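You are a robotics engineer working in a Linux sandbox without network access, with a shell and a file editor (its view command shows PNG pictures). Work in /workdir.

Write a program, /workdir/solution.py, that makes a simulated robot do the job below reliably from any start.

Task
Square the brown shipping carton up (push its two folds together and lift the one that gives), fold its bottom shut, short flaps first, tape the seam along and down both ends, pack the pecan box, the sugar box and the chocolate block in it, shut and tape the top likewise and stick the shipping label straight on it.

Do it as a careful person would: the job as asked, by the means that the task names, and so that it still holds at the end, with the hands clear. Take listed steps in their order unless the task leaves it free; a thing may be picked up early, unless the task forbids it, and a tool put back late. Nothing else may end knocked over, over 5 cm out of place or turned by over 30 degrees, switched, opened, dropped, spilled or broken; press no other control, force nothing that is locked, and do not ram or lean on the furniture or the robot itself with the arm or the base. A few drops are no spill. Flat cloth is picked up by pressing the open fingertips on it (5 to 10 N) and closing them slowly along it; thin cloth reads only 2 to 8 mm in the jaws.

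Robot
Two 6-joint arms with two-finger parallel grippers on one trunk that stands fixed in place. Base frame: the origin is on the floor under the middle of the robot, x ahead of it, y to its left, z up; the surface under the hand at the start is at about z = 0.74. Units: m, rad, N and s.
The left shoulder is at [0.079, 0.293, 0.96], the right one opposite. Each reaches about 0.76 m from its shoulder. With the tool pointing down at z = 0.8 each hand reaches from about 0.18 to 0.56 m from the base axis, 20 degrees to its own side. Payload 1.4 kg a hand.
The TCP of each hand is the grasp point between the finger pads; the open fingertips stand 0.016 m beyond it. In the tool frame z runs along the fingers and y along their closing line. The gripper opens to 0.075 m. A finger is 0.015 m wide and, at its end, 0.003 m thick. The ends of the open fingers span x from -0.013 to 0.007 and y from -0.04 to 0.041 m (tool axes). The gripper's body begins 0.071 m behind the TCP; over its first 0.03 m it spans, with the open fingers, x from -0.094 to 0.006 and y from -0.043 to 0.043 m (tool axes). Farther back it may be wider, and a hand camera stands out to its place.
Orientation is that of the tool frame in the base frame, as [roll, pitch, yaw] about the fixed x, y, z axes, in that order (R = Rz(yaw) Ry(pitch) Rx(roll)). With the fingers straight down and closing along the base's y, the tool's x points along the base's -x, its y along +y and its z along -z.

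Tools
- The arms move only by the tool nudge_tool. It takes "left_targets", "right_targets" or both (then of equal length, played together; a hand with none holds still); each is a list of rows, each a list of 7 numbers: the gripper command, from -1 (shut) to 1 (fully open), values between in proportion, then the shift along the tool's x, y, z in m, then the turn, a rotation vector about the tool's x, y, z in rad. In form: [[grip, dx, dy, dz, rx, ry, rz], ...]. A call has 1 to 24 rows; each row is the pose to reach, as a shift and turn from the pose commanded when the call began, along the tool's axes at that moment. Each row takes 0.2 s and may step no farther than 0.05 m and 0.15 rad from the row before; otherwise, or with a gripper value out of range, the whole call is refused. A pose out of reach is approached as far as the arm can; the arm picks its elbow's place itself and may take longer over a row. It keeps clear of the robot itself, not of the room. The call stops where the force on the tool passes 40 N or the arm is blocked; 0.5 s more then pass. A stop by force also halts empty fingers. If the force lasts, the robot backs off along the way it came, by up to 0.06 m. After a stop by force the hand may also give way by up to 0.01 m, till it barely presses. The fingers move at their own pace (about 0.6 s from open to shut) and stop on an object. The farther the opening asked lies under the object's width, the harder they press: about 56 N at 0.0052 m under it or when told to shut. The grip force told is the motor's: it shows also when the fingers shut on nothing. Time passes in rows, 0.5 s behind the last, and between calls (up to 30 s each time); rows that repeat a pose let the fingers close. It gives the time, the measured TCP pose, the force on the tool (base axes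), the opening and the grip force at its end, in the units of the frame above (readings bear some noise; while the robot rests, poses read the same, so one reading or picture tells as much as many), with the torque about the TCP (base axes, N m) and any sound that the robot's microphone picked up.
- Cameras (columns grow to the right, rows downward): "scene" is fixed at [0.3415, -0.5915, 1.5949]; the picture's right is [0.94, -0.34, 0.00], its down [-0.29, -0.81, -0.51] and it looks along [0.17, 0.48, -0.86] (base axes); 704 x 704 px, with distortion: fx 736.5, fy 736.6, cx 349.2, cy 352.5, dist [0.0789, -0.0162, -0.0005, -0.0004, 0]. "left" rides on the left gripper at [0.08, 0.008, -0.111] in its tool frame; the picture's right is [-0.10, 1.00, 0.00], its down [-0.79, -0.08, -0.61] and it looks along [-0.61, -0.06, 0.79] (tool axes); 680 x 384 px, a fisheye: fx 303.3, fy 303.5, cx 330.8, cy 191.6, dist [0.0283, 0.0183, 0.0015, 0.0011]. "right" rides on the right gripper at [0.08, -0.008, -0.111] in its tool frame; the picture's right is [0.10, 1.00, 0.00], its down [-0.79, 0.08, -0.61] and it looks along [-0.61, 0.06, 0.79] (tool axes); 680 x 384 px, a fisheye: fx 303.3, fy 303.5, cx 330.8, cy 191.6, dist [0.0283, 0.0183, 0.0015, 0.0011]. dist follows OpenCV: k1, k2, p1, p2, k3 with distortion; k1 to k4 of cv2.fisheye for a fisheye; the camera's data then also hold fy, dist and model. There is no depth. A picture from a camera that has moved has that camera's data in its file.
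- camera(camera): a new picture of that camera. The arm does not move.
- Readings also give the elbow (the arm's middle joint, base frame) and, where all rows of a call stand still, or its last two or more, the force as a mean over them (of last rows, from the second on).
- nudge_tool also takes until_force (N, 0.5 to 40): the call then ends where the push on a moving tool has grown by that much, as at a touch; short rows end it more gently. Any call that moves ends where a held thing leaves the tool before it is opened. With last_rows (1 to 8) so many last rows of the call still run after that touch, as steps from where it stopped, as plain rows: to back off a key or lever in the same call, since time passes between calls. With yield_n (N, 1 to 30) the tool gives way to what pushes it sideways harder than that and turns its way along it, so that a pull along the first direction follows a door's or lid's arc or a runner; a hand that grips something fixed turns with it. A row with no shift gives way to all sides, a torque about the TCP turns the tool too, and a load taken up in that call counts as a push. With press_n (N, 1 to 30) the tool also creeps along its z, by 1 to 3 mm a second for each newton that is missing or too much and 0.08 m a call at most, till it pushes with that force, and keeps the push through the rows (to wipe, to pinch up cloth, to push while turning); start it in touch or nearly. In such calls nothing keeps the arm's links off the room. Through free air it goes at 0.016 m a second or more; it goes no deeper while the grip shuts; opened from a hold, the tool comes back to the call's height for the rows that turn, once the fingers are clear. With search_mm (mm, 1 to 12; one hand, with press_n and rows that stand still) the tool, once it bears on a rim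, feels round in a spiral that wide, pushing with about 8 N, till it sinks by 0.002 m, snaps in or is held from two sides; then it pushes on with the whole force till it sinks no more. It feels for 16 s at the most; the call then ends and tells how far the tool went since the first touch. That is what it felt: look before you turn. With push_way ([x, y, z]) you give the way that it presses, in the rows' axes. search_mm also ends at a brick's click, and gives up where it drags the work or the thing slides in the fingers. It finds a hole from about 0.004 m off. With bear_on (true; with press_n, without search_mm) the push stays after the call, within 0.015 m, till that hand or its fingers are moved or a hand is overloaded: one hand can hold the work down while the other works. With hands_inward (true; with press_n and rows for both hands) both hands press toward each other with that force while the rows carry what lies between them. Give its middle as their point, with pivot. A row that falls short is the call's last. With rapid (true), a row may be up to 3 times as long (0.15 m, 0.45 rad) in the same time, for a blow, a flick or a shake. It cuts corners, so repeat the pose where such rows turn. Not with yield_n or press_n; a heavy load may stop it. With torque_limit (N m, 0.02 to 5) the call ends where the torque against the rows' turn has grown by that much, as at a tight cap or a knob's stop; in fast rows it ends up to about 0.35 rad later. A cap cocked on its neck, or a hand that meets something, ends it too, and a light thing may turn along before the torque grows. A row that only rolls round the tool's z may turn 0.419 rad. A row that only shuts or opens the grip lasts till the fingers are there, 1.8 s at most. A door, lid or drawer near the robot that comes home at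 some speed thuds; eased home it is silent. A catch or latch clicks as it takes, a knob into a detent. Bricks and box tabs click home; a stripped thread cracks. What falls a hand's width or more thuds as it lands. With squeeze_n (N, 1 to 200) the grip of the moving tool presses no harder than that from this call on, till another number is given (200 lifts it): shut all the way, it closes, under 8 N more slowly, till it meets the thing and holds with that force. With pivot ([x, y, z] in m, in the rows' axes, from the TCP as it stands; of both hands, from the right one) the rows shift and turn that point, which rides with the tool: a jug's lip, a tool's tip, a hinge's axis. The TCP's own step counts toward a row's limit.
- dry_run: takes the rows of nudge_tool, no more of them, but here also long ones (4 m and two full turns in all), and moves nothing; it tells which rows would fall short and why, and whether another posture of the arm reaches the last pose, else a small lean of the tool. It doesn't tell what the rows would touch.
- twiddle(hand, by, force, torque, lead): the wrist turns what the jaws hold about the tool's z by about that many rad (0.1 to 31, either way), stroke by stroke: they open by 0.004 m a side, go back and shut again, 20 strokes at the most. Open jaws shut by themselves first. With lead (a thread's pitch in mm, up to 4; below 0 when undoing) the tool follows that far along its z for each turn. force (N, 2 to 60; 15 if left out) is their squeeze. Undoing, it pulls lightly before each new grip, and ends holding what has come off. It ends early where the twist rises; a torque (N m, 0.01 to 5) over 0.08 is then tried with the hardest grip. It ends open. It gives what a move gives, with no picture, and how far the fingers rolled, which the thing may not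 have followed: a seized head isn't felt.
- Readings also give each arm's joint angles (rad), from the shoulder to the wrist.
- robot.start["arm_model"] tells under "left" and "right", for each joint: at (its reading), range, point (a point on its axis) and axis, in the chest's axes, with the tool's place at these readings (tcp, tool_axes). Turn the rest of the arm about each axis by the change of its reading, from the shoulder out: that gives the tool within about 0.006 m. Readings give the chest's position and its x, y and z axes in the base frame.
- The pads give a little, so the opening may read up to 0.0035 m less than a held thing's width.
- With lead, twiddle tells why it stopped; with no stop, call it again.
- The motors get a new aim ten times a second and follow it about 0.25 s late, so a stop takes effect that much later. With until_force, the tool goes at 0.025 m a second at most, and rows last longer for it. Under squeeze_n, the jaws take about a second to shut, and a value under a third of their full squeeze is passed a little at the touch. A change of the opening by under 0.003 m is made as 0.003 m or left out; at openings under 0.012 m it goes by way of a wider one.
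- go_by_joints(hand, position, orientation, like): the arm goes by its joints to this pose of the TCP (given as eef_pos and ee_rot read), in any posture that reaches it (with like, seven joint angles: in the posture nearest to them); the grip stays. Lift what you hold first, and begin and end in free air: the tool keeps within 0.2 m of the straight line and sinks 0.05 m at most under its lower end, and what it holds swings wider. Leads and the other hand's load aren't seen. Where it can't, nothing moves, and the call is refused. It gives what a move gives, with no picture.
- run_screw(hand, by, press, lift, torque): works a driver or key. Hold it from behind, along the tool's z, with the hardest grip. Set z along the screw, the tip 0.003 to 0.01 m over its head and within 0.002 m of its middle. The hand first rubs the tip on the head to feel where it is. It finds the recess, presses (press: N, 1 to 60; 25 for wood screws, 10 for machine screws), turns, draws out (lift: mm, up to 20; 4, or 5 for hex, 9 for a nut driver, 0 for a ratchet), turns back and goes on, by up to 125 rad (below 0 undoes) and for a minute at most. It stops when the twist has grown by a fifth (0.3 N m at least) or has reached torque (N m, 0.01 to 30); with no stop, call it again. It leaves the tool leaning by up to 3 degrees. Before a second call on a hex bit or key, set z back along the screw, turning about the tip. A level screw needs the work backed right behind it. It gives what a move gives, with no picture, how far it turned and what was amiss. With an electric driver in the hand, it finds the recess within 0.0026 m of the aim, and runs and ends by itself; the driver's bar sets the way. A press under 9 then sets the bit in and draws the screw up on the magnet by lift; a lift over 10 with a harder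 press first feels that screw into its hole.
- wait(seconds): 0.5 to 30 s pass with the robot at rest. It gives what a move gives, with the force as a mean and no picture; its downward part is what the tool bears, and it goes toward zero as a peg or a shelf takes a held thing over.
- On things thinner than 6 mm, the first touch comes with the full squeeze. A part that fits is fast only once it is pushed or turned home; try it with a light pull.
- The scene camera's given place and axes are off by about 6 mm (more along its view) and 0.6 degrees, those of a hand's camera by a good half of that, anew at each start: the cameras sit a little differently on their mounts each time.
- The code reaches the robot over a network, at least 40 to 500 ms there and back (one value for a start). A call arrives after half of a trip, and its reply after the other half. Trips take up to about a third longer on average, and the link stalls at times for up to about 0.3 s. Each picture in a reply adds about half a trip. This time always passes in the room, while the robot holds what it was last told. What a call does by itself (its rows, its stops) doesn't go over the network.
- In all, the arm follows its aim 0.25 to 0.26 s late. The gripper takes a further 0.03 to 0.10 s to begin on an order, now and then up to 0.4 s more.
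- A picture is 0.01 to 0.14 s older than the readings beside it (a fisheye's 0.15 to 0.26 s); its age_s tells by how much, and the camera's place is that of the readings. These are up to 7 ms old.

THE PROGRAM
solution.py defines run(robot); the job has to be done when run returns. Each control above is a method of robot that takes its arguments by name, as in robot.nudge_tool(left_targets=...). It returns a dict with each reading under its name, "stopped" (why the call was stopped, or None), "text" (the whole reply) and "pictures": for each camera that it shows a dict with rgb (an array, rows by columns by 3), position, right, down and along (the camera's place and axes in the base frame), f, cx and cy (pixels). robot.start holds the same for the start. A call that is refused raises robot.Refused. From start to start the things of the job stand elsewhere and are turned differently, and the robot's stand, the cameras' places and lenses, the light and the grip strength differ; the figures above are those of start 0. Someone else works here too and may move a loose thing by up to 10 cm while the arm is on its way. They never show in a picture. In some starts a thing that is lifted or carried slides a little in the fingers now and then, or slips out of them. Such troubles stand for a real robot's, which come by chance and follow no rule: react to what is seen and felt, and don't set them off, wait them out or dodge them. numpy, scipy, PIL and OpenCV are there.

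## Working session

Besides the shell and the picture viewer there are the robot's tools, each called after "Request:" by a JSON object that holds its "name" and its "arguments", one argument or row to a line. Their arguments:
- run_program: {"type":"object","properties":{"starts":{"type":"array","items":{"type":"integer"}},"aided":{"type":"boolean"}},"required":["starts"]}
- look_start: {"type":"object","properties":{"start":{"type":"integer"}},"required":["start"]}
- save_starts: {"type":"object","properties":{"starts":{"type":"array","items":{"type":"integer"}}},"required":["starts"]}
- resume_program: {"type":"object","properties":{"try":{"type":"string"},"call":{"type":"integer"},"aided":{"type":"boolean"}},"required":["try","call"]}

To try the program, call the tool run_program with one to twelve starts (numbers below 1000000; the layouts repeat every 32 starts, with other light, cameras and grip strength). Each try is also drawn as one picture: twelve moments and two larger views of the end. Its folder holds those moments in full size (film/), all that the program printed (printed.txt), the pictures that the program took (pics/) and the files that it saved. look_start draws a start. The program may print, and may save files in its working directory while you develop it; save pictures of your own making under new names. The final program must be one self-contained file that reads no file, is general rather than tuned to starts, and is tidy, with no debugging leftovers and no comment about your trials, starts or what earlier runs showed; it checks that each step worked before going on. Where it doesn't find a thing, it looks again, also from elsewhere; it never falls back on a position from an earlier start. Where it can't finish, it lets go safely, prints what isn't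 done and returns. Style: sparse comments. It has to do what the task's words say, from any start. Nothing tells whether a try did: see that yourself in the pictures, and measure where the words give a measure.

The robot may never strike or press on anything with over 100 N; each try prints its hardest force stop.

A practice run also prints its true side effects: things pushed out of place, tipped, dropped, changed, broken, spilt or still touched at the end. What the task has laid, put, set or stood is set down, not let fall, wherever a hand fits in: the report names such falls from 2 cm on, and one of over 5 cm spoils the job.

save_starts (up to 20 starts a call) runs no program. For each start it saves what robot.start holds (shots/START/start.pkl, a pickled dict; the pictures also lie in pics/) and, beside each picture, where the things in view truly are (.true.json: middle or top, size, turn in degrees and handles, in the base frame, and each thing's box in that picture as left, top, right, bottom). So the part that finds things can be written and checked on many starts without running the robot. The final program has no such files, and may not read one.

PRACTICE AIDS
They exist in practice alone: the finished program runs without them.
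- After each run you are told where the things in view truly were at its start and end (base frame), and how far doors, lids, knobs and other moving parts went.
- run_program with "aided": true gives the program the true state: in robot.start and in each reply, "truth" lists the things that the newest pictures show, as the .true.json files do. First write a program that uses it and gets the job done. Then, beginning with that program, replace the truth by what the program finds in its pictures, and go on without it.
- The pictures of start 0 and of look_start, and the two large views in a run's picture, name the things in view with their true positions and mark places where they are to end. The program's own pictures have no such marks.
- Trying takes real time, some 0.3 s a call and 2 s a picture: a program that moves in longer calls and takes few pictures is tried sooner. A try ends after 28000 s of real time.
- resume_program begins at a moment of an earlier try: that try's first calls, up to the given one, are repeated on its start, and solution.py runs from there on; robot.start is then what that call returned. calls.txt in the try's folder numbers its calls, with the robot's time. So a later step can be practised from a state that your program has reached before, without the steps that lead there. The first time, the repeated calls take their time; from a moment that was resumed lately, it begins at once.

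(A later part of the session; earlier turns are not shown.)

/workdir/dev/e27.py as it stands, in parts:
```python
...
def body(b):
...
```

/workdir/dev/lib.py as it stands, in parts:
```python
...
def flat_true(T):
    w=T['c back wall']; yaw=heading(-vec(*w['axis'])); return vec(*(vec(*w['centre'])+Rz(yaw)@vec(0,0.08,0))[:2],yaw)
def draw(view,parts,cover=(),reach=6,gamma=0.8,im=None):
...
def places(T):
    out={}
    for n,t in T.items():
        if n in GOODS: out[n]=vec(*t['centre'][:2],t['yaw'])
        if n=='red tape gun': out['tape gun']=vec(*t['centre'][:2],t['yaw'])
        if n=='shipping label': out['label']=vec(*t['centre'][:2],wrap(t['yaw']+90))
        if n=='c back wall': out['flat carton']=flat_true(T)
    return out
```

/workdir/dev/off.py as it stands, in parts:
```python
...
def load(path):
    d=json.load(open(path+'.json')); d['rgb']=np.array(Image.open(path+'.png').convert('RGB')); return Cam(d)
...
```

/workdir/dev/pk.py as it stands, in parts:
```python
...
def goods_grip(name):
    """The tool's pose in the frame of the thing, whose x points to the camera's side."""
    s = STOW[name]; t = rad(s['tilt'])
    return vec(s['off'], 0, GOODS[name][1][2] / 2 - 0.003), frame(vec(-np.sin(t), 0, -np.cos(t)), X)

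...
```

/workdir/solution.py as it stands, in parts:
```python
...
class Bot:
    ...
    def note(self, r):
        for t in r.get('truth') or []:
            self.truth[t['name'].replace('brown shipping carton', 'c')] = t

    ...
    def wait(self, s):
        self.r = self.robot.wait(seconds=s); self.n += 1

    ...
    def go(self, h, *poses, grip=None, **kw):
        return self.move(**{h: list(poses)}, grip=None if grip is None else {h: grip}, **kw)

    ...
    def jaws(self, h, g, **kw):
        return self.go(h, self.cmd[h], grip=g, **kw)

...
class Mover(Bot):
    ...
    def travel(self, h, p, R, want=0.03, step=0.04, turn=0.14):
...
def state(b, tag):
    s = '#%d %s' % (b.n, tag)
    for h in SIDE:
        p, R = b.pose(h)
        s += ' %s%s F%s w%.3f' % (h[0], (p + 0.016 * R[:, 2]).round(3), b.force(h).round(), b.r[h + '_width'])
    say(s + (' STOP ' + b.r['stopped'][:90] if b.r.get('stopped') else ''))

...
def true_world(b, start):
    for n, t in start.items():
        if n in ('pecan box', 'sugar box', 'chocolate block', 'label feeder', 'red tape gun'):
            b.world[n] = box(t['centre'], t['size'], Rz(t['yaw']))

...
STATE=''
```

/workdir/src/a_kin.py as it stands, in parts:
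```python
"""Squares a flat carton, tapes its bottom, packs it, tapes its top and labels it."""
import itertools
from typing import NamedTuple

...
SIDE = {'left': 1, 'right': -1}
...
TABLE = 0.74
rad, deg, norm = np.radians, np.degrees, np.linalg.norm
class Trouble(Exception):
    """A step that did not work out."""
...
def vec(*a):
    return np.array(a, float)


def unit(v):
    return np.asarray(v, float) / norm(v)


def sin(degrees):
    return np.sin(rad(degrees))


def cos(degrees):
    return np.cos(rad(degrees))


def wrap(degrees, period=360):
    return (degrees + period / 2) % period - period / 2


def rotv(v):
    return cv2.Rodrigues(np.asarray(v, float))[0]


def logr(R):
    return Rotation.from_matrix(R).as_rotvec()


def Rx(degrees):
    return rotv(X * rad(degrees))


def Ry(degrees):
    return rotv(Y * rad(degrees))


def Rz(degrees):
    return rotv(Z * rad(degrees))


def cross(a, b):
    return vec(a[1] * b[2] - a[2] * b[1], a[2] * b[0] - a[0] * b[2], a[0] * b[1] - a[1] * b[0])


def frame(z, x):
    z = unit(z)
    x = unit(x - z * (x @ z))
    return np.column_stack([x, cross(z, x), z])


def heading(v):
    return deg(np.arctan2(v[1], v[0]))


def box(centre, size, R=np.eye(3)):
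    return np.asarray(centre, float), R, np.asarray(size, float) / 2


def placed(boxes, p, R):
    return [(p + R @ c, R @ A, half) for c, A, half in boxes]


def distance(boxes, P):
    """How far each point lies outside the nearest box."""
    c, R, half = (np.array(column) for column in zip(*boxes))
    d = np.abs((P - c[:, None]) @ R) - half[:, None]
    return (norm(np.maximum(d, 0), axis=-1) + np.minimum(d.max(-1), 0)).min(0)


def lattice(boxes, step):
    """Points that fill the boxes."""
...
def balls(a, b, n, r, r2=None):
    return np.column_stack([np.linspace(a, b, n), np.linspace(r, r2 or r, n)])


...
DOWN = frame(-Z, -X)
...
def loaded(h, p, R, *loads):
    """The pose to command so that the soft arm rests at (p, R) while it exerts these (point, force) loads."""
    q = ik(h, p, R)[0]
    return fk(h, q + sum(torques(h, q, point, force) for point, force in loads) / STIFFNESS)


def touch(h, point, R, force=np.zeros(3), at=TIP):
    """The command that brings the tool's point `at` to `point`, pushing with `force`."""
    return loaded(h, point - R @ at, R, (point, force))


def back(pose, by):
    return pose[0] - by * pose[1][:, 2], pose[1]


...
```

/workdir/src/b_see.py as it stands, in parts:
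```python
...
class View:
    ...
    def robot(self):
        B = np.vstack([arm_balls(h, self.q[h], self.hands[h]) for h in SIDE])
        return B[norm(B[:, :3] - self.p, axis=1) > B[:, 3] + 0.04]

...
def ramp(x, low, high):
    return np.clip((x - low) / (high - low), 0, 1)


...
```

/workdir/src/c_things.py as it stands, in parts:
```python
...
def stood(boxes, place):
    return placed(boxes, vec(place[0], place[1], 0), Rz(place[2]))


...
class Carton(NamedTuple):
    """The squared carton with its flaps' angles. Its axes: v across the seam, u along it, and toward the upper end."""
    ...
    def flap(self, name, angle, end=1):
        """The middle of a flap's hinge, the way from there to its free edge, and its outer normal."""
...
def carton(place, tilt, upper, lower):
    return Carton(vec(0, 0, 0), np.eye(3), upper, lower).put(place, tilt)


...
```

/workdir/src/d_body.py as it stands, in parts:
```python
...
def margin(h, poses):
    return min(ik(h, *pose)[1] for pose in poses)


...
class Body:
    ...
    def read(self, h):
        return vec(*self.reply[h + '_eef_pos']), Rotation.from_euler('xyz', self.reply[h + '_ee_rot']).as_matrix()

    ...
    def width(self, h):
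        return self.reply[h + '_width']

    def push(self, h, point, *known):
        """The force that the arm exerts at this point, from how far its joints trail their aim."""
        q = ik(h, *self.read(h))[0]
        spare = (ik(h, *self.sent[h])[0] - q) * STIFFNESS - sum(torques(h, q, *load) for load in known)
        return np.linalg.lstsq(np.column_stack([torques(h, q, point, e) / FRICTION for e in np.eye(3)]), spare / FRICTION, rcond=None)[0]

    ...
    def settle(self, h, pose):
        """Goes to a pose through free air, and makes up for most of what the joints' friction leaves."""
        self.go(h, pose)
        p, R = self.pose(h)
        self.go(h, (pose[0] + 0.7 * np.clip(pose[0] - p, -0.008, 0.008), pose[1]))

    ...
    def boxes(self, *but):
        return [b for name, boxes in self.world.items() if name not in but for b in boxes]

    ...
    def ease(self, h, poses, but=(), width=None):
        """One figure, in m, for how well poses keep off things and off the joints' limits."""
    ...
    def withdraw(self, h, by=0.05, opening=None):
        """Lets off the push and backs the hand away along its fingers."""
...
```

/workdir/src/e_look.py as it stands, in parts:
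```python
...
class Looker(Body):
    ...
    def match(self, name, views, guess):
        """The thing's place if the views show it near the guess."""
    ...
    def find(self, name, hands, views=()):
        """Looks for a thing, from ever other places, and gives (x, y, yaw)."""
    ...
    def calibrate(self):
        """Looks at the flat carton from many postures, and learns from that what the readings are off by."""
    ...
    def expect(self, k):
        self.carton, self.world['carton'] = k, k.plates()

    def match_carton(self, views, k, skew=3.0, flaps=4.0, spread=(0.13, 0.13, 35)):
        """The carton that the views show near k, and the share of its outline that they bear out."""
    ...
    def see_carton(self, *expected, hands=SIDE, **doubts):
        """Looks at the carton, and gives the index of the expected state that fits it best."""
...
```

```bash
cd /workdir; cat > src/f_fold.py <<'E'
# ---------------------------------------------------------------- folding

FLAT_PLACE, TUCK_PLACE, SEAM_PLACE, ROLL_PLACE = vec(0.42, 0.02, 0), vec(0.41, -0.04, 10), vec(0.45, 0, 68), vec(0.47, 0, 76)
PAD = vec(0.007, 0, 0.016)
SQUEEZE = (14, 18, 24, 30, 38, 46, 55, 65, 75, 85, 95), (26, 23, 20, 18, 16, 15, 13, 11.5, 10, 9, 8.5)


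def between(a, b, n):
    return np.linspace(a, b, n)


def near(place, centre, reach=0.08, step=0.02):
    """Places round this one, those nearest to the centre first."""
    ticks = np.arange(-reach, reach + 1e-6, step)
    return sorted((place + vec(x, y, 0) for x in ticks for y in ticks), key=lambda p: norm(p[:2] - centre[:2]))


def fingertip(h, place, point, tilt, force=(0, 0, 0)):
    """Shut fingers at a point given about the flat carton's middle."""
    G = Rz(place[2])
    return touch(h, vec(*place[:2], TABLE) + G @ point, G @ Rx(-SIDE[h] * tilt) @ Ry(-20) @ DOWN, G @ force)


def folds(angle):
    """Where the left fold is to be, and with it the right one, once the walls have opened by this angle."""
    left = vec(0, 0.19 - WIDTH * (1 - cos(min(angle, 90))) * ramp(angle, 10, 30), CARD)
    return left, left + vec(0, -LENGTH - WIDTH * cos(angle), WIDTH * sin(angle))


def squeeze(place, angle, force=0.0, off=0.0, up=0.0):
    """Both hands' poses on the two folds."""
    (A, C), late = folds(angle), ramp(angle, 20, 35)
    d, rise = unit(A - C), np.interp(angle, [0, 11], [0, -0.008])
    return {'left': fingertip('left', place, A + vec(0, 0.008 - 0.004 * late + off, up - 0.0055 + 0.008 * late),
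                              np.interp(angle, [20, 55, 105], [7, 15, 57]),
                              vec(0, -force * d[1], -min(force, 2) * (1 - late) - 0.7 * force * d[2] * late)),
            'right': fingertip('right', place, C + vec(0, np.interp(angle, [20, 90], [0, -0.004]) - off, up + rise),
                               np.interp(angle, [20, 90], [7, -15]), force * d)}


def overbend(place, angle, force):
    slant = np.interp(angle, [105, 135], [22, 5])
    return fingertip('right', place, folds(angle)[1] - vec(0, 0.006, 0.006), -20, force * vec(0, sin(slant), -cos(slant)))


def pinch(k, name, angle, along, lean, roll):
    """The jaws across a flap; lean turns the fingers in the flap's plane."""
    hinge, d, n = k.flap(name, angle)
    side = k.v if name in SIDE else k.u
    z = side * sin(lean) - d * cos(lean)
    return hinge + 0.057 * d + along * side, frame(z, cross(roll * n, z))


def poke(k, h, angle, force=0.0, off=0.0):
    """Shut fingers on this hand's short flap."""
    hinge, d, n = k.flap(h, angle)
    R = k.R @ Ry(-15) @ Rx(-SIDE[h] * np.interp(angle, [30, 100], [35, 22])) @ DOWN
    return touch(h, hinge + 0.055 * d + (0.004 + off) * n - 0.02 * k.v, R, -force * n)


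def tuck(k, h, angle, force=0.0, off=0.0):
    """Likewise, but turned to reach down into the carton."""
    hinge, d, n = k.flap(h, angle)
    s, Q, lean = SIDE[h], k.R @ Ry(-8), np.interp(angle, [50, 135], [38, 25])
    z = Q @ vec(0, -s * sin(lean), -cos(lean))
    return touch(h, hinge + 0.043 * d + (0.002 + off) * n + 0.01 * k.v, frame(z, cross(s * Q @ X, z)), -force * n, PAD)


def shove(k, h, angle, r, force=0.0, off=0.0, side=0.0, u=0.0, tilt=None):
    """Shut fingers on this hand's long flap, r from its hinge, with the seam running toward the robot."""
    s = SIDE[h]
    hinge, d, n = k.flap('far' if h == 'left' else 'near', angle)
    R = k.R @ Rz(-90) @ Rx(-s * (tilt or np.interp(angle, [30, 90], [45, 30]))) @ Ry(-20) @ DOWN
    return touch(h, hinge + r * d + (0.004 + off) * n + u * k.u, R, -force * n - s * side * k.v)


def span(k, v, u, force, z=0.002):
    """The left hand's fingertips on the shut flaps; its jaws open across the seam."""
    return touch('left', k.at(v, u, z), k.R @ Rz(-90) @ Ry(-35) @ DOWN, -force * Z, PAD)


def clasp(h, place, angle, clear=0.0, force=0.0, off=0.0):
    """Level fingers on a long wall: the left tip is a pivot, and the open right jaws roll the carton about it."""
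    k = carton(place, Rx(angle), SHUT, OPEN)
    slant, lean = (14, 31) if h == 'left' else (angle + 48, np.interp(angle, [0, 30, 90], [11, 7, 4]))
    n, T = SIDE[h] * k.v, Rz(place[2] - 90) @ Ry(slant)
    z = T[:, 0] * sin(lean) - n * cos(lean)
    point = k.c + clear * Z + (WIDTH / 2 + CARD + 0.002 + off) * n + 0.035 * k.u + 0.01 * k.R[:, 2]
    return touch(h, point, frame(z, cross(-T[:, 2], z)), 0.5 * (clear > 0) * Z - force * n)


class Folder(Looker):
    """Handles the carton."""

    def both(self, pose, *steps, **options):
        """Moves both hands through pose(hand, *step)."""
        self.move({h: [pose(h, *step) for step in steps] for h in SIDE}, **options)

    def spot(self, place, points):
        """The place nearest to this one at which these points about it keep off the other things."""
        others = self.boxes('table', 'carton', 'flat carton')
        P = points @ Rz(place[2]).T
        return max(near(place, place, 0.06, 0.01),
                   key=lambda p: 8 * min(0.015, distance(others, P + vec(*p[:2], 0)).min()) - norm((p - place) * (1.5, 1, 0)))

    def carton_spot(self, place, *extra):
        ring = [vec(0.14 * cos(a), 0.14 * sin(a), z) for a in range(0, 360, 10) for z in (TABLE + 0.01, FEEDER_TOP)]
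        return self.spot(place, np.vstack([ring, *extra]))

    def flat_spot(self, now):
        """Where to square the carton: near the usual place, with room for it and for both hands."""
        P, others = lattice(KINDS['flat carton'].solid, 0.02), self.boxes('table', 'flat carton')

        def gap(place):
            return distance(others, P @ Rz(place[2]).T + vec(*place[:2], 0)).min()

        def worth(place):
            steps = [squeeze(place, 0, 0, 0.02), squeeze(place, 0, 0, 0.02, 0.06), *(squeeze(place, a, 12) for a in (30, 60, 95))]
            hands = min(self.ease(h, [step[h] for step in steps], ('table', 'flat carton'), 0) for h in SIDE)
            return min(0.012, hands, 0.007 + gap(place), 0.012 + min(map(gap, between(now, place, 5))))

        def cost(place):
            return norm((place - FLAT_PLACE) * (1.5, 1, 0.004))

        options = sorted((p + turn * Z for p in near(FLAT_PLACE, FLAT_PLACE, 0.1) for turn in (0, -10, 10, -20, 20)), key=cost)
        best, most = now, worth(now) - 0.04 * cost(now) + 0.001
        for place in options:
            if 0.012 - 0.04 * cost(place) > most and gap(place) > 0 and (value := worth(place) - 0.04 * cost(place)) > most:
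                best, most = place, value
        return best

    def drag_flat(self):
        """Slides the flat carton under two fingertips to where it can be squared."""
        def tip(h, place, down, ahead=np.zeros(3), up=0.0):
            point = vec(-0.02, SIDE[h] * 0.11, 0.011 + up)
            return fingertip(h, place, point, 10, Rz(-place[2]) @ ahead - down * Z)

        place = self.places['flat carton']
        for _ in range(3):
            goal = self.flat_spot(place)
            self.say('flat', place, '->', goal)  # DEV
            if norm((goal - place) * (1, 1, 0.002)) < 0.012:
                break
            for h in SIDE:
                self.travel(h, tip(h, place, 0, up=0.05), 0)
            way = {h: tip(h, goal, 0)[0] - tip(h, place, 0)[0] for h in SIDE}
            self.both(tip, (place, 0), (place, 8))
            self.move({h: [tip(h, p, 8, 3 * unit(way[h])) for p in between(place, goal, 5)] for h in SIDE}, step=0.012)
            self.move({h: [self.pose(h), back(self.pose(h), 0.05)] for h in SIDE})
            place = self.find('flat carton', SIDE)
        return place

    def square(self):
        if self.carton is None:
            place, angle = self.drag_flat(), 0
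        else:
            angle = 90 + self.carton.skew
            place = self.carton.place + Rz(self.carton.place[2]) @ Y * (LENGTH / 2 + WIDTH / 2 * cos(angle) - folds(angle)[0][1])

        def hands(h, *step):
            return squeeze(place, *step)[h]

        for h in SIDE:
            self.travel(h, hands(h, angle, 0, 0.018, 0.06), 0)
        self.both(hands, (angle, 0, 0.018), (angle, 0, 0.018))
        self.both(hands, (angle, 3), step=0.008)
        self.peek('contact')  # DEV
        if angle < 11:
            for force in (10, 17, 22, 26, 28):
                self.both(hands, (11, force))
            self.peek('pressed')  # DEV
        for a, force in zip(*SQUEEZE):
            if a > angle:
                self.both(hands, (a, force))
                if a in (30, 55, 75, 95): self.peek(a)  # DEV
        self.world.pop('flat carton', None)
        self.expect(carton(place + Rz(place[2]) @ Y * -0.06, LYING, OPEN, OPEN))
        self.go('right', overbend(place, 105, 10))
        self.withdraw('left', 0.1)
        self.peek('alone')  # DEV
        self.go('right', *(overbend(place, a, 10) for a in (115, 125, 137)))
        self.wait(15)
        self.peek('over')  # DEV
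        self.go('right', *(overbend(place, a, force) for a, force in ((110, 5), (90, 0), (75, -1), (60, -2))))
        self.withdraw('right')
        self.see_squared()

    def see_squared(self):
        k = self.carton
        try:
            self.see_carton(*(k._replace(skew=skew).put(k.place) for skew in (0, -25, -50)), skew=12)
        except Trouble:
            self.carton = None
            del self.world['carton']
            self.find('flat carton', SIDE)
        if self.carton is None or abs(self.carton.skew) > 14:
            raise Trouble('the carton is not square')

    def lug(self, h, poses):
        """Pinches a flap at the first pose, and takes the carton through the others."""
        self.travel(h, back(poses[0], 0.055), 0.05)
        self.go(h, poses[0])
        self.jaws(h, 0, squeeze_n=200)
        if not 0.001 < self.width(h) < 0.008:
            raise Trouble('no flap came between the fingers')
        self.go(h, *poses[1:])
        self.peek('lugged')  # DEV
        self.withdraw(h, 0.06, 0.05)

    def best_grasp(self, options):
        """Of (handicap, hand, poses) the hand and the poses that suit the arm best."""
        ranked = sorted(options, key=lambda o: o[0] - min(0.35, margin(o[1], [back(o[2][0], 0.055), *o[2], back(o[2][-1], 0.03)])))
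        for _, h, poses in ranked[:12]:
            if self.ease(h, [back(poses[0], 0.055), *poses], ('carton', 'table'), 0.03) > 0.004:
                return h, poses
        return ranked[0][1:]

    def swivel(self, place):
        """Drags the standing carton by a long flap to a place, unless it is there."""
        for _ in range(3):
            k = self.carton
            if norm((k.place - place) * (1, 1, 0.003)) < 0.025:
                return
            way = [k.put(p) for p in between(k.place, place, 5)]
            self.lug(*self.best_grasp(
                (0.005 * abs(flex) + abs(along) + 0.001 * abs(lean), h, [pinch(s, name, flex, along, lean, roll) for s in way])
                for h, name, along, lean, flex, roll in itertools.product(
                    SIDE, ('near', 'far'), (-0.05, 0, 0.05), (-40, -20, 0, 20, 40), (0, -12), (1, -1))))
            self.expect(way[-1])
            self.see_carton(way[-1], k)

    def stand_up(self):
        """Lifts the lying carton by its uppermost bottom flap, and sets it down on its top flaps."""
        k = self.carton._replace(skew=0.0)
        goal = self.carton_spot(TUCK_PLACE)

        def way(lean, swing, end, flex):
            places = [k.place + (goal - k.place) * vec(t, t, 0) + ramp(t, 0.4, 1) * (swing - k.place[2]) * Z for t in between(0, 1, 8)]
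            steps = [(k.put(p, Ry(84 * t - 84), 0.018), -7) for p, t in zip(places, between(0, 1, 8))]
            steps += [(k.put(places[-1], STANDING, -0.002), 0), (k.put(vec(*goal[:2], end), STANDING), flex)]
            first = pinch(k, 'far', 0, 0, lean, -1)[0], pinch(k, 'far', -15, 0, lean, -1)[1]
            return [first, *(pinch(s, 'far', a, 0, lean, -1) for s, a in steps)]

        options = [(0.002 * abs(lean - 35) + 0.001 * abs(swing - goal[2]) + 0.002 * abs(end - goal[2]) + 0.004 * flex, 'right',
                    way(lean, swing, end, flex))
                   for lean, swing, end, flex in itertools.product((25, 35, 45), (10, -10, -30), (10, -10), (0, 8))]
        self.lug(*self.best_grasp(options))
        self.expect(k.put(goal, STANDING))
        if self.see_carton(self.carton, k, skew=6) != 0:
            raise Trouble('the carton still lies on its side')

    def fold_short(self):
        """Folds both short flaps in, so far that they stay level once they have sprung back."""
        self.swivel(self.carton_spot(TUCK_PLACE))
        k = self.carton
        if min(k.upper[:2]) < 35:
            for h in SIDE:
                self.travel(h, poke(k, h, 0, off=0.03), 0)
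            self.both(partial(poke, k), (5, 1), (10, 2), (20, 3), (35, 4), (65, 4), (95, 4), step=0.012)
            self.wait(3)
            self.peek('poked')  # DEV
            self.both(partial(poke, k), (70,), (45, 0, 0.01), (20, 0, 0.04))
            self.expect(k._replace(upper=(50, 50, 0, 0), skew=0.0))
            self.see_carton(self.carton, flaps=(15, 15, 3, 3))
            k = self.carton
        for h in SIDE:
            self.travel(h, tuck(k, h, 45, off=0.035), 0)
        self.both(partial(tuck, k), (50,), (90, 4), (115, 5), (138, 6), step=0.012)
        angles = dict.fromkeys(SIDE, 138)
        for _ in range(3):
            for h in SIDE:
                hinge, d, n = k.flap(h, 150)
                tip = self.tip(h, PAD) - hinge
                angles[h] = min(165, angles[h] + 0.8 * deg(np.arctan2(tip @ n - 0.002, tip @ d)))
            self.move({h: [tuck(k, h, angles[h], 6)] for h in SIDE}, step=0.008)
        self.wait(20)
        self.peek('tucked %d %d' % tuple(angles.values()))  # DEV
        self.both(partial(tuck, k), (110,), (80,), (50, 0, 0.03))
        self.expect(k._replace(upper=TUCKED))
        self.see_carton(self.carton, k._replace(upper=OPEN), flaps=(10, 10, 3, 3))
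        if min(self.carton.upper[:2]) < 65:
            raise Trouble('a short flap has not stayed down')

    def glance(self, k, **doubts):
        """Looks at the carton from where the hands are."""
        seen, share = self.match_carton([self.shoot(name) for name in Rig.PART], k, spread=None, **doubts)
        self.expect(seen._replace(upper=k.upper) if share > 0.45 else k)
        return self.carton

    def fold_long(self):
        """Folds the long flaps down one by one, each against the other hand, and holds both with the left hand."""
        k = self.carton

        def gap():
            return (self.tip('left') - self.tip('right')) @ k.v

        def step(**ways):
            self.move({h: [pose] for h, pose in ways.items()})

        for h, r in (('left', 0.035), ('right', 0.062)):
            self.travel(h, shove(k, h, 0, r, off=0.03), 0)
        for force in (3, 7, 8.5, 10, 11.5, 13):
            angle = min(2.5 * force, 25)
            step(right=shove(k, 'right', angle, 0.06 / cos(angle), side=force), left=shove(k, 'left', force, 0.035, side=force))
            self.say('gap', force, gap())  # DEV
            if gap() < 0.128:
                break
        self.peek('yield')  # DEV
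        for angle, force, r in ((50, 7, 0.066), (70, 7, 0.062), (90, 14, 0.06)):
            counter = force * cos(angle)
            step(right=shove(k, 'right', angle, r, force), left=shove(k, 'left', counter, 0.035, counter))
        self.peek('half')  # DEV
        if self.tip('right')[2] > k.at(0, 0, 0.022)[2]:
            raise Trouble('the first long flap does not go down')
        k = self.glance(k._replace(upper=(90, 90, 90, 0)))
        self.go('left', shove(k, 'left', 0, 0.035, off=0.01), shove(k, 'left', 0, 0.062, off=0.01))
        before = (k.at(0.084, 0, 0) - self.tip('right')) @ k.v
        for force in (3, 7, 8.5, 10, 11.5, 13):
            angle = min(2.5 * force, 25)
            step(left=shove(k, 'left', angle, 0.06 / cos(angle), side=force), right=shove(k, 'right', 90, 0.06, 17, side=min(5, 0.7 * force)))
            self.say('went', force, before - gap())  # DEV
            if before - gap() > 0.034:
                break
        for angle, force, r, hold in ((50, 7, 0.066, 15), (70, 7, 0.062, 15), (90, 8, 0.055, 8)):
            step(left=shove(k, 'left', angle, r, force), right=shove(k, 'right', 90, 0.06, hold, side=0.7 * force * cos(angle)))
        self.peek('shut')  # DEV
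        if self.tip('left')[2] > k.at(0, 0, 0.022)[2]:
            raise Trouble('the second long flap does not go down')
        self.wait(10)
        k = self.glance(k._replace(upper=SHUT))
        self.move({'right': [shove(k, 'right', 90, 0.045, 8, u=-0.07, tilt=45)], 'left': [span(k, 0.03, 0.03, 8)]}, step=0.008)
        self.jaws('left', 0.012)
        self.go('left', span(k, 0, 0.03, 8), opening=0.075, step=0.005)
        self.go('left', span(k, 0, 0.03, 14), step=0.005)
        self.go('right', (back(self.pose('right'), 0.05)[0] + 0.04 * Z, self.pose('right')[1]))
        self.see_carton(k, hands=['right'], flaps=(1, 1, 8, 8))
        if min(self.carton.upper[2:]) < 75:
            raise Trouble('a long flap has sprung up')
        self.expect(self.carton._replace(upper=SHUT))

    def roll_on_end(self):
        """Lifts the carton between both hands, and rolls it forward by a quarter turn."""
        k, force = self.carton, 7
        goal = self.carton_spot(ROLL_PLACE)
        for h, opening in (('left', 0), ('right', 0.068)):
            self.travel(h, clasp(h, k.place, 0, off=0.03), opening)
        self.both(clasp, (k.place, 0), (k.place, 0, 0, force), (goal, 0, 0.008, force), step=0.01, turn=0.06)
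        self.both(clasp, *((goal, angle, 0.012, force) for angle in between(7.5, 90, 12)), step=0.012, turn=0.07)
        self.peek('rolled')  # DEV
        self.both(clasp, (goal, 90, -0.004, force), (goal, 90, -0.002), (goal, 90, 0, 0, 0.03), step=0.008)
        self.expect(carton(goal - vec(0.02, 0, 0), ON_END, OPEN, SHUT))
        self.see_carton(self.carton, k.put(goal))

    def roll_upright(self):
        """Lifts the carton by its uppermost top flap, so that it swings upright."""
        k = self.carton
        goal = self.carton_spot(TUCK_PLACE)

        def way(lean):
            steps = [(k.put(k.place + (goal - k.place) * vec(t, t, ramp(t, 0.3, 1)), Rx(90 * t - 90), 0.015), 18 * t) for t in between(0, 1, 7)]
            steps += [(k.put(goal, STANDING), 8), (k.put(goal, STANDING, -0.001), 0)]
            return [pinch(k, 'right', 0, 0, lean, -1),
                    *(loaded('right', *pinch(s, 'right', a, 0, lean, -1), (s.c, 1.2 * Z)) for s, a in steps)]

        self.lug(*self.best_grasp([(0.004 * abs(lean - 22), 'right', way(lean)) for lean in (12, 22, 32)]))
        self.expect(k.put(goal, STANDING))
        self.see_carton(self.carton, k)

    def turn_over(self):
        if self.carton.lower == OPEN:
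            self.roll_on_end()
        if self.carton.lower == SHUT and self.carton.R[2, 2] < 0.5:
            self.roll_upright()
        if self.carton.lower == OPEN or self.carton.R[2, 2] < 0.5:
            raise Trouble('the carton is not upright')


E
cat > src/g_tape.py <<'E'
# ---------------------------------------------------------------- taping

END, RIM = LENGTH / 2 + CARD + 0.012, 0.0135
GUN = gun()


def gun_grip(flipped, lean, along):
    """The tool's pose on the handle, in the gun's frame."""
    return vec(along, -0.017, 0.001), frame(vec(sin(lean), 0, -cos(lean)), X if flipped else -X)


TURNING_GRIP, TAPING_GRIP = gun_grip(False, 20, -0.065), gun_grip(True, 10, -0.05)


def holding(grip, g, G, force=np.zeros(3), weight=GUN_WEIGHT):
    """The command that holds the gun at (g, G) while its roller pushes with this force."""
    return loaded('right', g + G @ grip[0], G @ grip[1], (g + G @ ROLLER, force), (g + G @ GUN_MIDDLE, weight * Z))


def over_table(grip, place, up=0.0, weight=0.0):
    return holding(grip, vec(*place[:2], GUN_HEIGHT + up), Rz(place[2]), weight=weight)


def about_roll(a, b, t):
    """A place of the gun between two others, on a way that keeps its roll on a line."""
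    ra, rb, yaw = vec(*a[:2], 0) + Rz(a[2]) @ ROLL, vec(*b[:2], 0) + Rz(b[2]) @ ROLL, a[2] + wrap(b[2] - a[2]) * t
    return ra + (rb - ra) * t - Rz(yaw) @ ROLL + yaw * Z


def gun_axes(k, tilt):
    return frame(-k.v, -k.u * cos(tilt) - Z * sin(tilt))


def carried(grip, B):
    return np.column_stack([(B[:, :3] - grip[0]) @ grip[1], B[:, 3]])


GUN_BALLS = np.vstack([balls([-0.145, -0.017, 0], [-0.03, -0.017, 0], 7, 0.02), balls([0.08, -0.02, 0], ROLLER, 3, 0.028),
                       [[*(ROLL + Rz(a) @ X * 0.03), 0.029] for a in range(0, 360, 45)]])


class Stroke:
    """Steers the gun's roller in the carton's frame, and learns on the way how the arm falls short."""

    def __init__(self, body, k, grip):
        self.body, self.k, self.grip, self.shift, self.spin = body, k, grip, np.zeros(3), np.zeros(3)

    def pose(self, u, z, tilt, along=0.0, up=0.0):
        G = rotv(self.spin) @ gun_axes(self.k, tilt)
        return holding(self.grip, self.k.at(*(vec(0, u, z) + self.shift)) - G @ ROLLER, G, along * self.k.u + up * Z)

    def to(self, u, z, tilt, along=0.0, up=0.0, free=(1, 1, 1)):
        """Goes there, pushing along the seam and upward; free tells in which directions nothing bears on the roller."""
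        self.body.go('right', self.pose(u, z, tilt, along, up), step=0.012, turn=0.06)
        p, R = self.body.pose('right')
        G = R @ self.grip[1].T
        at = self.k.R.T @ (p + G @ (ROLLER - self.grip[0]) - self.k.at(0, 0, 0))
        self.shift = np.clip(self.shift + 0.5 * (vec(0, u, z) - at) * free, -0.015, 0.015)
        self.spin = np.clip(self.spin + 0.5 * logr(gun_axes(self.k, tilt) @ G.T), -0.05, 0.05)
        self.body.log_stroke(self, (u, z, tilt, along, up), at, p - G @ self.grip[0], G)  # DEV
        return at


class Taper(Folder):
    """Works the tape gun."""

    def gun_rest(self, now):
        """Where the gun can be laid down and taken up in the taping grip."""
        P = lattice(KINDS['tape gun'].solid, 0.02)
        others, work = self.boxes('table', 'tape gun'), [box([0.44, -0.01, TABLE], [0.32, 0.32, 0.2])]
        roll = vec(*self.home[:2], 0) + Rz(self.home[2]) @ ROLL

        def gap(boxes, place):
            return distance(boxes, P @ Rz(place[2]).T + vec(*place[:2], 0)).min()

        def worth(place):
            way = [about_roll(now, place, t) for t in (0.25, 0.5, 0.75, 1)]
            poses = [over_table(TAPING_GRIP, place, up) for up in (0, 0.08)] + [over_table(TURNING_GRIP, place, up) for up in (0, 0.06)]
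            return min(0.015, self.ease('right', poses, ('table', 'tape gun'), 0.05), *(gap(others, p) + 0.005 for p in way))

        options = [(0.03 * norm(p - roll) + 0.0001 * abs(yaw - 75), p - Rz(yaw) @ ROLL + yaw * Z)
                   for p in near(roll, roll, 0.12, 0.03) for yaw in (60, 75, 90)]
        best, most = None, -np.inf
        for cost, place in sorted(((cost - 0.1 * min(0, gap(work, p)), p) for cost, p in options), key=lambda o: o[0]):
            if 0.015 - cost > most and (value := worth(place) - cost) > most:
                best, most = place, value
        self.say('gun rest', now, best, most)  # DEV
        return best

    def close_in(self, h, name, grasp, opening, width, squeeze_n):
        """Looks once more from just over a thing, and grips it at grasp(place); False if it was not there."""
        place = self.places[name]
        self.travel(h, back(grasp(place), 0.06), opening)
        seen = self.match(name, [self.shoot(h)], place)
        if seen is None or norm((seen - place) * (1, 1, 0.001)) > 0.02:
            return False
        self.settle(h, back(grasp(seen), 0.05))
        self.go(h, (grasp(seen)[0] + self.aim(h)[0] - back(grasp(seen), 0.05)[0], grasp(seen)[1]))
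        self.jaws(h, 0, squeeze_n=squeeze_n)
        self.peek('gripped %s %.4f' % (name, self.width(h)), h)  # DEV
        if abs(self.width(h) + 0.001 - width) < 0.005:
            return True
        self.withdraw(h, 0.06, opening)
        return False

    def grip_gun(self, grip):
        return self.close_in('right', 'tape gun', partial(over_table, grip), 0.056, 0.022, 200)

    def can_grip(self, grip, place):
        return self.ease('right', [over_table(grip, place, up) for up in (0, 0.06)], ('table', 'tape gun'), 0.05)

    def let_gun_go(self, grip, place):
        self.go('right', over_table(grip, place, 0.004, GUN_WEIGHT), over_table(grip, place, -0.002), step=0.01)
        self.load['right'] = EMPTY
        self.note('tape gun', place)
        self.withdraw('right', 0.07, 0.056)

    def shift_gun(self, goal):
        """Takes the gun to another place on the table, just clear of it."""
        now = self.places['tape gun']
        grip = max((TURNING_GRIP, TAPING_GRIP), key=lambda grip: self.can_grip(grip, now))
        if self.grip_gun(grip):
            way = [about_roll(self.places['tape gun'], goal, t) for t in between(0, 1, 9)]
            way = way[:1] + list(itertools.takewhile(lambda p: margin('right', [over_table(grip, p, 0.01)]) > 0.05, way[1:]))
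            self.go('right', *(over_table(grip, p, 0.008, GUN_WEIGHT) for p in way))
            self.let_gun_go(grip, way[-1])

    def lose(self, h):
        self.load[h] = EMPTY
        self.jaws(h, 0.06)

    def take_gun(self, pose):
        """Picks the gun up, brings it to pose(grip), and gives the grip in which it is found to sit."""
        for _ in range(8):
            place = self.find('tape gun', ['right'])
            try:
                if self.can_grip(TAPING_GRIP, place) < 0.005:
                    self.shift_gun(self.gun_rest(place))
                elif self.grip_gun(TAPING_GRIP):
                    self.rest = self.places['tape gun']
                    del self.world['tape gun']
                    self.load['right'] = carried(TAPING_GRIP, GUN_BALLS)
                    self.go('right', over_table(TAPING_GRIP, self.rest, 0.08, GUN_WEIGHT))
                    self.travel('right', pose(TAPING_GRIP))
                    grip = self.gun_in_hand(TAPING_GRIP)
                    if norm(logr(grip[1] @ TAPING_GRIP[1].T)) < rad(12):
                        return grip
                    self.lay_gun(grip)
            except Slipped:
                self.lose('right')
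        raise Trouble('the tape gun cannot be picked up')

    def gun_in_hand(self, grip):
        p, R = self.pose('right')

        def slid(v):
            return grip[0] + vec(v[0], v[1], v[2]), Ry(v[3]) @ grip[1]

        def shape(v):
            G = R @ slid(v)[1].T
            return {colour: placed(boxes, p - G @ slid(v)[0], G) for colour, boxes in GUN.edges.items()}

        values, share, length = fit([self.shoot('right')], shape, np.zeros(4), vec(0.008, 0.001, 0.003, 4), reach=(30, 20, 10, 5, 3), step=0.008)
        self.say('in hand', values, share, length)  # DEV
        return slid(values) if share > 0.4 else grip

    def lay_gun(self, grip):
        try:
            self.travel('right', over_table(grip, self.rest, 0.06, GUN_WEIGHT))
            self.let_gun_go(grip, self.rest)
        except Slipped:
            self.lose('right')

    def tape(self):
        """Runs a strip up the far end, along the seam and down the near end, and cuts it."""
        k, wall, top = self.carton, (1, 0, 1), (1, 1, 0)
        grip = self.take_gun(lambda grip: Stroke(self, k, grip).pose(-END - 0.025, 0.02, 85))
        self.go('left', span(k, 0, 0.03, 15))
        self.heard, stroke = '', Stroke(self, k, grip)
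        for u, z in ((-END - 0.025, 0.02), (-END - 0.02, -0.05), (-END - 0.015, -0.05)):
            stroke.to(u, z, 85)
        for z, force, up in ((-0.05, 2, 0), (-0.05, 6, 0), (-0.03, 6, 0.7), (-0.012, 6, 0.7), (-0.005, 1, 0.7)):
            stroke.to(-END, z, 85, force, up, wall)
            if force == 6 and not up: self.peek_gun(k)  # DEV
        stroke.to(-END, RIM + 0.009, 85, 0.3, 0.7, (1, 0, 0))
        if stroke.to(-0.103, RIM + 0.006, 85, 0.7, 0.5)[1] < -0.11:
            stroke.to(-0.1, RIM + 0.012, 85, 0.7, 0.5)
        for u, force in ((-0.103, 2), (-0.103, 6), (-0.09, 6)):
            stroke.to(u, RIM, 85, 0.6, -force, top)
        self.go('left', span(k, 0, 0.04, 0, 0.015))
        self.go('left', span(k, 0.05, 0.06, 0, 0.03), opening=0)
        self.go('left', *(shove(k, 'left', 90, 0.025, force, off, u=0.02, tilt=40) for force, off in ((0, 0.02), (15, 0))))
        for u in between(-0.07, 0.1, 6):
            stroke.to(u, RIM, np.interp(u, [-0.095, 0.1], [80, 42]), 0.7, -6, top)
        self.peek_gun(k)  # DEV
        stroke.to(0.11, RIM, 40, 0.7, -1, top)
        stroke.to(END + 0.01, RIM, 40, 0.7, -0.3, (1, 0, 0))
        stroke.to(END + 0.008, -0.012, 40, 0.5, -0.7)
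        for z, force in ((-0.012, 2), (-0.012, 6), (-0.03, 6), (-0.05, 6)):
            stroke.to(END, z, 40, -force, -0.6, wall)
        self.peek_gun(k)  # DEV
        for tilt in range(45, 71, 5):
            stroke.to(END - 0.004, -0.05, tilt, -4, -0.5, wall)
            if 'snap' in self.heard:
                break
        for u, z in ((END + 0.02, -0.05), (END + 0.04, -0.04), (END + 0.04, 0.05)):
            stroke.to(u, z, tilt)
        self.lay_gun(grip)
        self.go('left', shove(k, 'left', 90, 0.025, 0, 0.05, u=0.02, tilt=40))

    def seal(self):
        far_side = lattice([box([0, -0.2, self.carton.at(0, 0, 0.055)[2]], [0.06, 0.12, 0.11])], 0.03)
        self.swivel(self.carton_spot(SEAM_PLACE, far_side))
        self.checkpoint('swivelled')  # DEV
        self.fold_long()
        self.checkpoint('held')  # DEV
        self.tape()
        self.see_carton(self.carton, flaps=(1, 1, 10, 10))
        if min(self.carton.upper[2:]) < 75:
            raise Trouble('the tape does not hold the flaps')
        self.expect(self.carton._replace(upper=SHUT))

    def return_gun(self):
        for _ in range(6):
            place = self.find('tape gun', ['right'])
            if norm(place[:2] - self.home[:2]) < 0.02 and abs(wrap(place[2] - self.home[2])) < 12:
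                return
            try:
                self.shift_gun(self.home)
            except Slipped:
                self.lose('right')
        raise Trouble('the tape gun is not back in its place')


E
cat > src/h_pack.py <<'E'
# ---------------------------------------------------------------- packing

class Stowage(NamedTuple):
    """Which hand packs a thing, where in the carton, and how it holds and leans it."""
    hand: str
    v: float
    u: float
    along: float
    tilt: float
    lean: float


STOWAGE = {'pecan box': Stowage('left', 0.05, 0.012, -0.03, 12, 14),
           'sugar box': Stowage('right', -0.025, 0.052, 0.018, 20, 0),
           'chocolate block': Stowage('left', -0.025, -0.054, 0.02, 20, 0)}


def goods_grip(name):
    """The tool's pose in the frame of the thing, whose x points to the camera's side."""
    s = STOWAGE[name]
    return vec(s.along, 0, GOODS[name][2] / 2 - 0.004), frame(vec(-sin(s.tilt), 0, -cos(s.tilt)), X)


def goods_grasp(name, place, up=0.0):
    (p, R), G = goods_grip(name), Rz(place[2])
    return vec(*place[:2], TABLE + GOODS[name][2] / 2 + up) + G @ p, G @ R


def stow(k, name, up, weight=0.0):
    """The command that holds a thing this high over its place in the carton."""
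    s, size, (p, R) = STOWAGE[name], GOODS[name], goods_grip(name)
    extra = ramp(up, 0.08, 0.19) * (22 - s.tilt)
    lean = s.lean or 8 * ramp(up, 0.12, 0.2)
    G = k.R @ Ry(-lean) @ Rz(90 * SIDE[s.hand]) @ Ry(extra)
    c = k.at(s.v * (1 - 0.5 * ramp(up, 0.02, 0.1)), s.u - SIDE[s.hand] * 0.001 * extra, 0)
    c[2] = TABLE + 2 * CARD + size[2] / 2 + size[1] / 2 * sin(lean) + up
    return loaded(s.hand, c + G @ p, G @ R, (c, weight * Z))


class Packer(Taper):
    """Puts the goods into the carton."""

    def grasp_for(self, name, place):
        """How much room the better of the two grips on a thing has, and the thing's place for that grip."""
        h, size = STOWAGE[name].hand, GOODS[name]
        rim = lattice(stood([box([0, 0, FEEDER_TOP], size * (1, 1, 0))], place), 0.02)
        overhead = distance(self.world['label'], rim).min() - 0.008
        return max(((min(overhead, self.ease(h, [back(goods_grasp(name, p), d) for d in (0, 0.03, 0.06)] + [goods_grasp(name, p, 0.07)],
                                             (name, 'table'), size[1] + 0.016) - 0.005), p)
                    for p in (place, place + 180 * Z)), key=lambda option: option[0])

    def drag_free(self, name, place):
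        """Slides a thing under a fingertip, roughly along its length, to where it can be gripped."""
        h, others = STOWAGE[name].hand, self.boxes(name, 'table')
        P = lattice(stood(KINDS[name].solid, place), 0.02)

        def worth(shift):
            gaps = [distance(others, P + t * shift).min() + 0.012 - 0.008 * t for t in (0.3, 0.6, 1)]
            edge = place[0] + shift[0] - min(0.36, self.nearest)
            return min(0.012, edge, *gaps, self.grasp_for(name, place + shift)[0]) - 0.02 * norm(shift)

        shift = max((Rz(place[2] + turn + half) @ X * far for turn in (-35, -15, 0, 15, 35) for half in (0, 180) for far in (0.03, 0.05, 0.07, 0.1)), key=worth)
        start = vec(*place[:2], TABLE + GOODS[name][2])

        def way(R):
            return [touch(h, start + 0.04 * Z, R), touch(h, start, R, -7 * Z), touch(h, start + shift, R, 3 * unit(shift) - 7 * Z),
                    touch(h, start + shift, R), touch(h, start + shift + 0.04 * Z, R)]

        poses = max((way(Rz(yaw) @ Ry(-pitch) @ DOWN) for yaw in range(-120, 121, 30) for pitch in (0, 15, 30)),
                    key=lambda poses: self.ease(h, poses, (name, 'table'), 0))
        self.say('drag', name, shift, worth(shift), self.ease(h, poses, (name, 'table'), 0))  # DEV
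        self.travel(h, poses[0], 0)
        if self.match(name, [self.shoot(h)], place) is not None and norm(self.places[name][:2] - place[:2]) < 0.015:
            self.go(h, *poses[1:], step=0.01)
            self.note(name, place + shift)

    def fetch(self, name):
        """Brings a thing over the carton."""
        h, size = STOWAGE[name].hand, GOODS[name]
        for attempt in range(8):
            room, self.places[name] = self.grasp_for(name, self.find(name, [h]))
            self.say('fetch', name, room, self.places[name])  # DEV
            if room < -0.002 * attempt:
                self.drag_free(name, self.places[name])
            elif self.close_in(h, name, partial(goods_grasp, name), size[1] + 0.018, size[1], 40):
                del self.world[name]
                self.load[h] = carried(goods_grip(name), balls(X * (0.02 - size[0] / 2), X * (size[0] / 2 - 0.02), 4, 0.034))
                try:
                    self.go(h, goods_grasp(name, self.places[name], 0.07))
                    return self.travel(h, stow(self.carton, name, 0.21, 2))
                except Slipped:
                    self.lose(h)
        raise Trouble(f'the {name} cannot be picked up')

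    def pack(self, name):
        h, size = STOWAGE[name].hand, GOODS[name]
        self.swivel(self.carton_spot(TUCK_PLACE))
        self.fetch(name)
        k = self.carton
        self.go(h, *(stow(k, name, up, 2) for up in between(0.19, 0.02, 8)), step=0.02)
        self.go(h, stow(k, name, -0.006), step=0.008)
        self.say('down', self.pose(h)[0] - stow(k, name, 0)[0])  # DEV
        self.peek('down', h)  # DEV
        self.go(h, self.pose(h))
        self.jaws(h, size[1] + 0.008)
        self.load[h], (p, R) = EMPTY, self.pose(h)
        self.go(h, (p + 0.03 * k.R @ Ry(-STOWAGE[name].lean) @ Z, R), *(stow(k, name, up) for up in (0.1, 0.15, 0.19)), step=0.02)
        self.peek('out', h)  # DEV
        self.see_carton(k)


E
cat > src/x_job.py <<'E'
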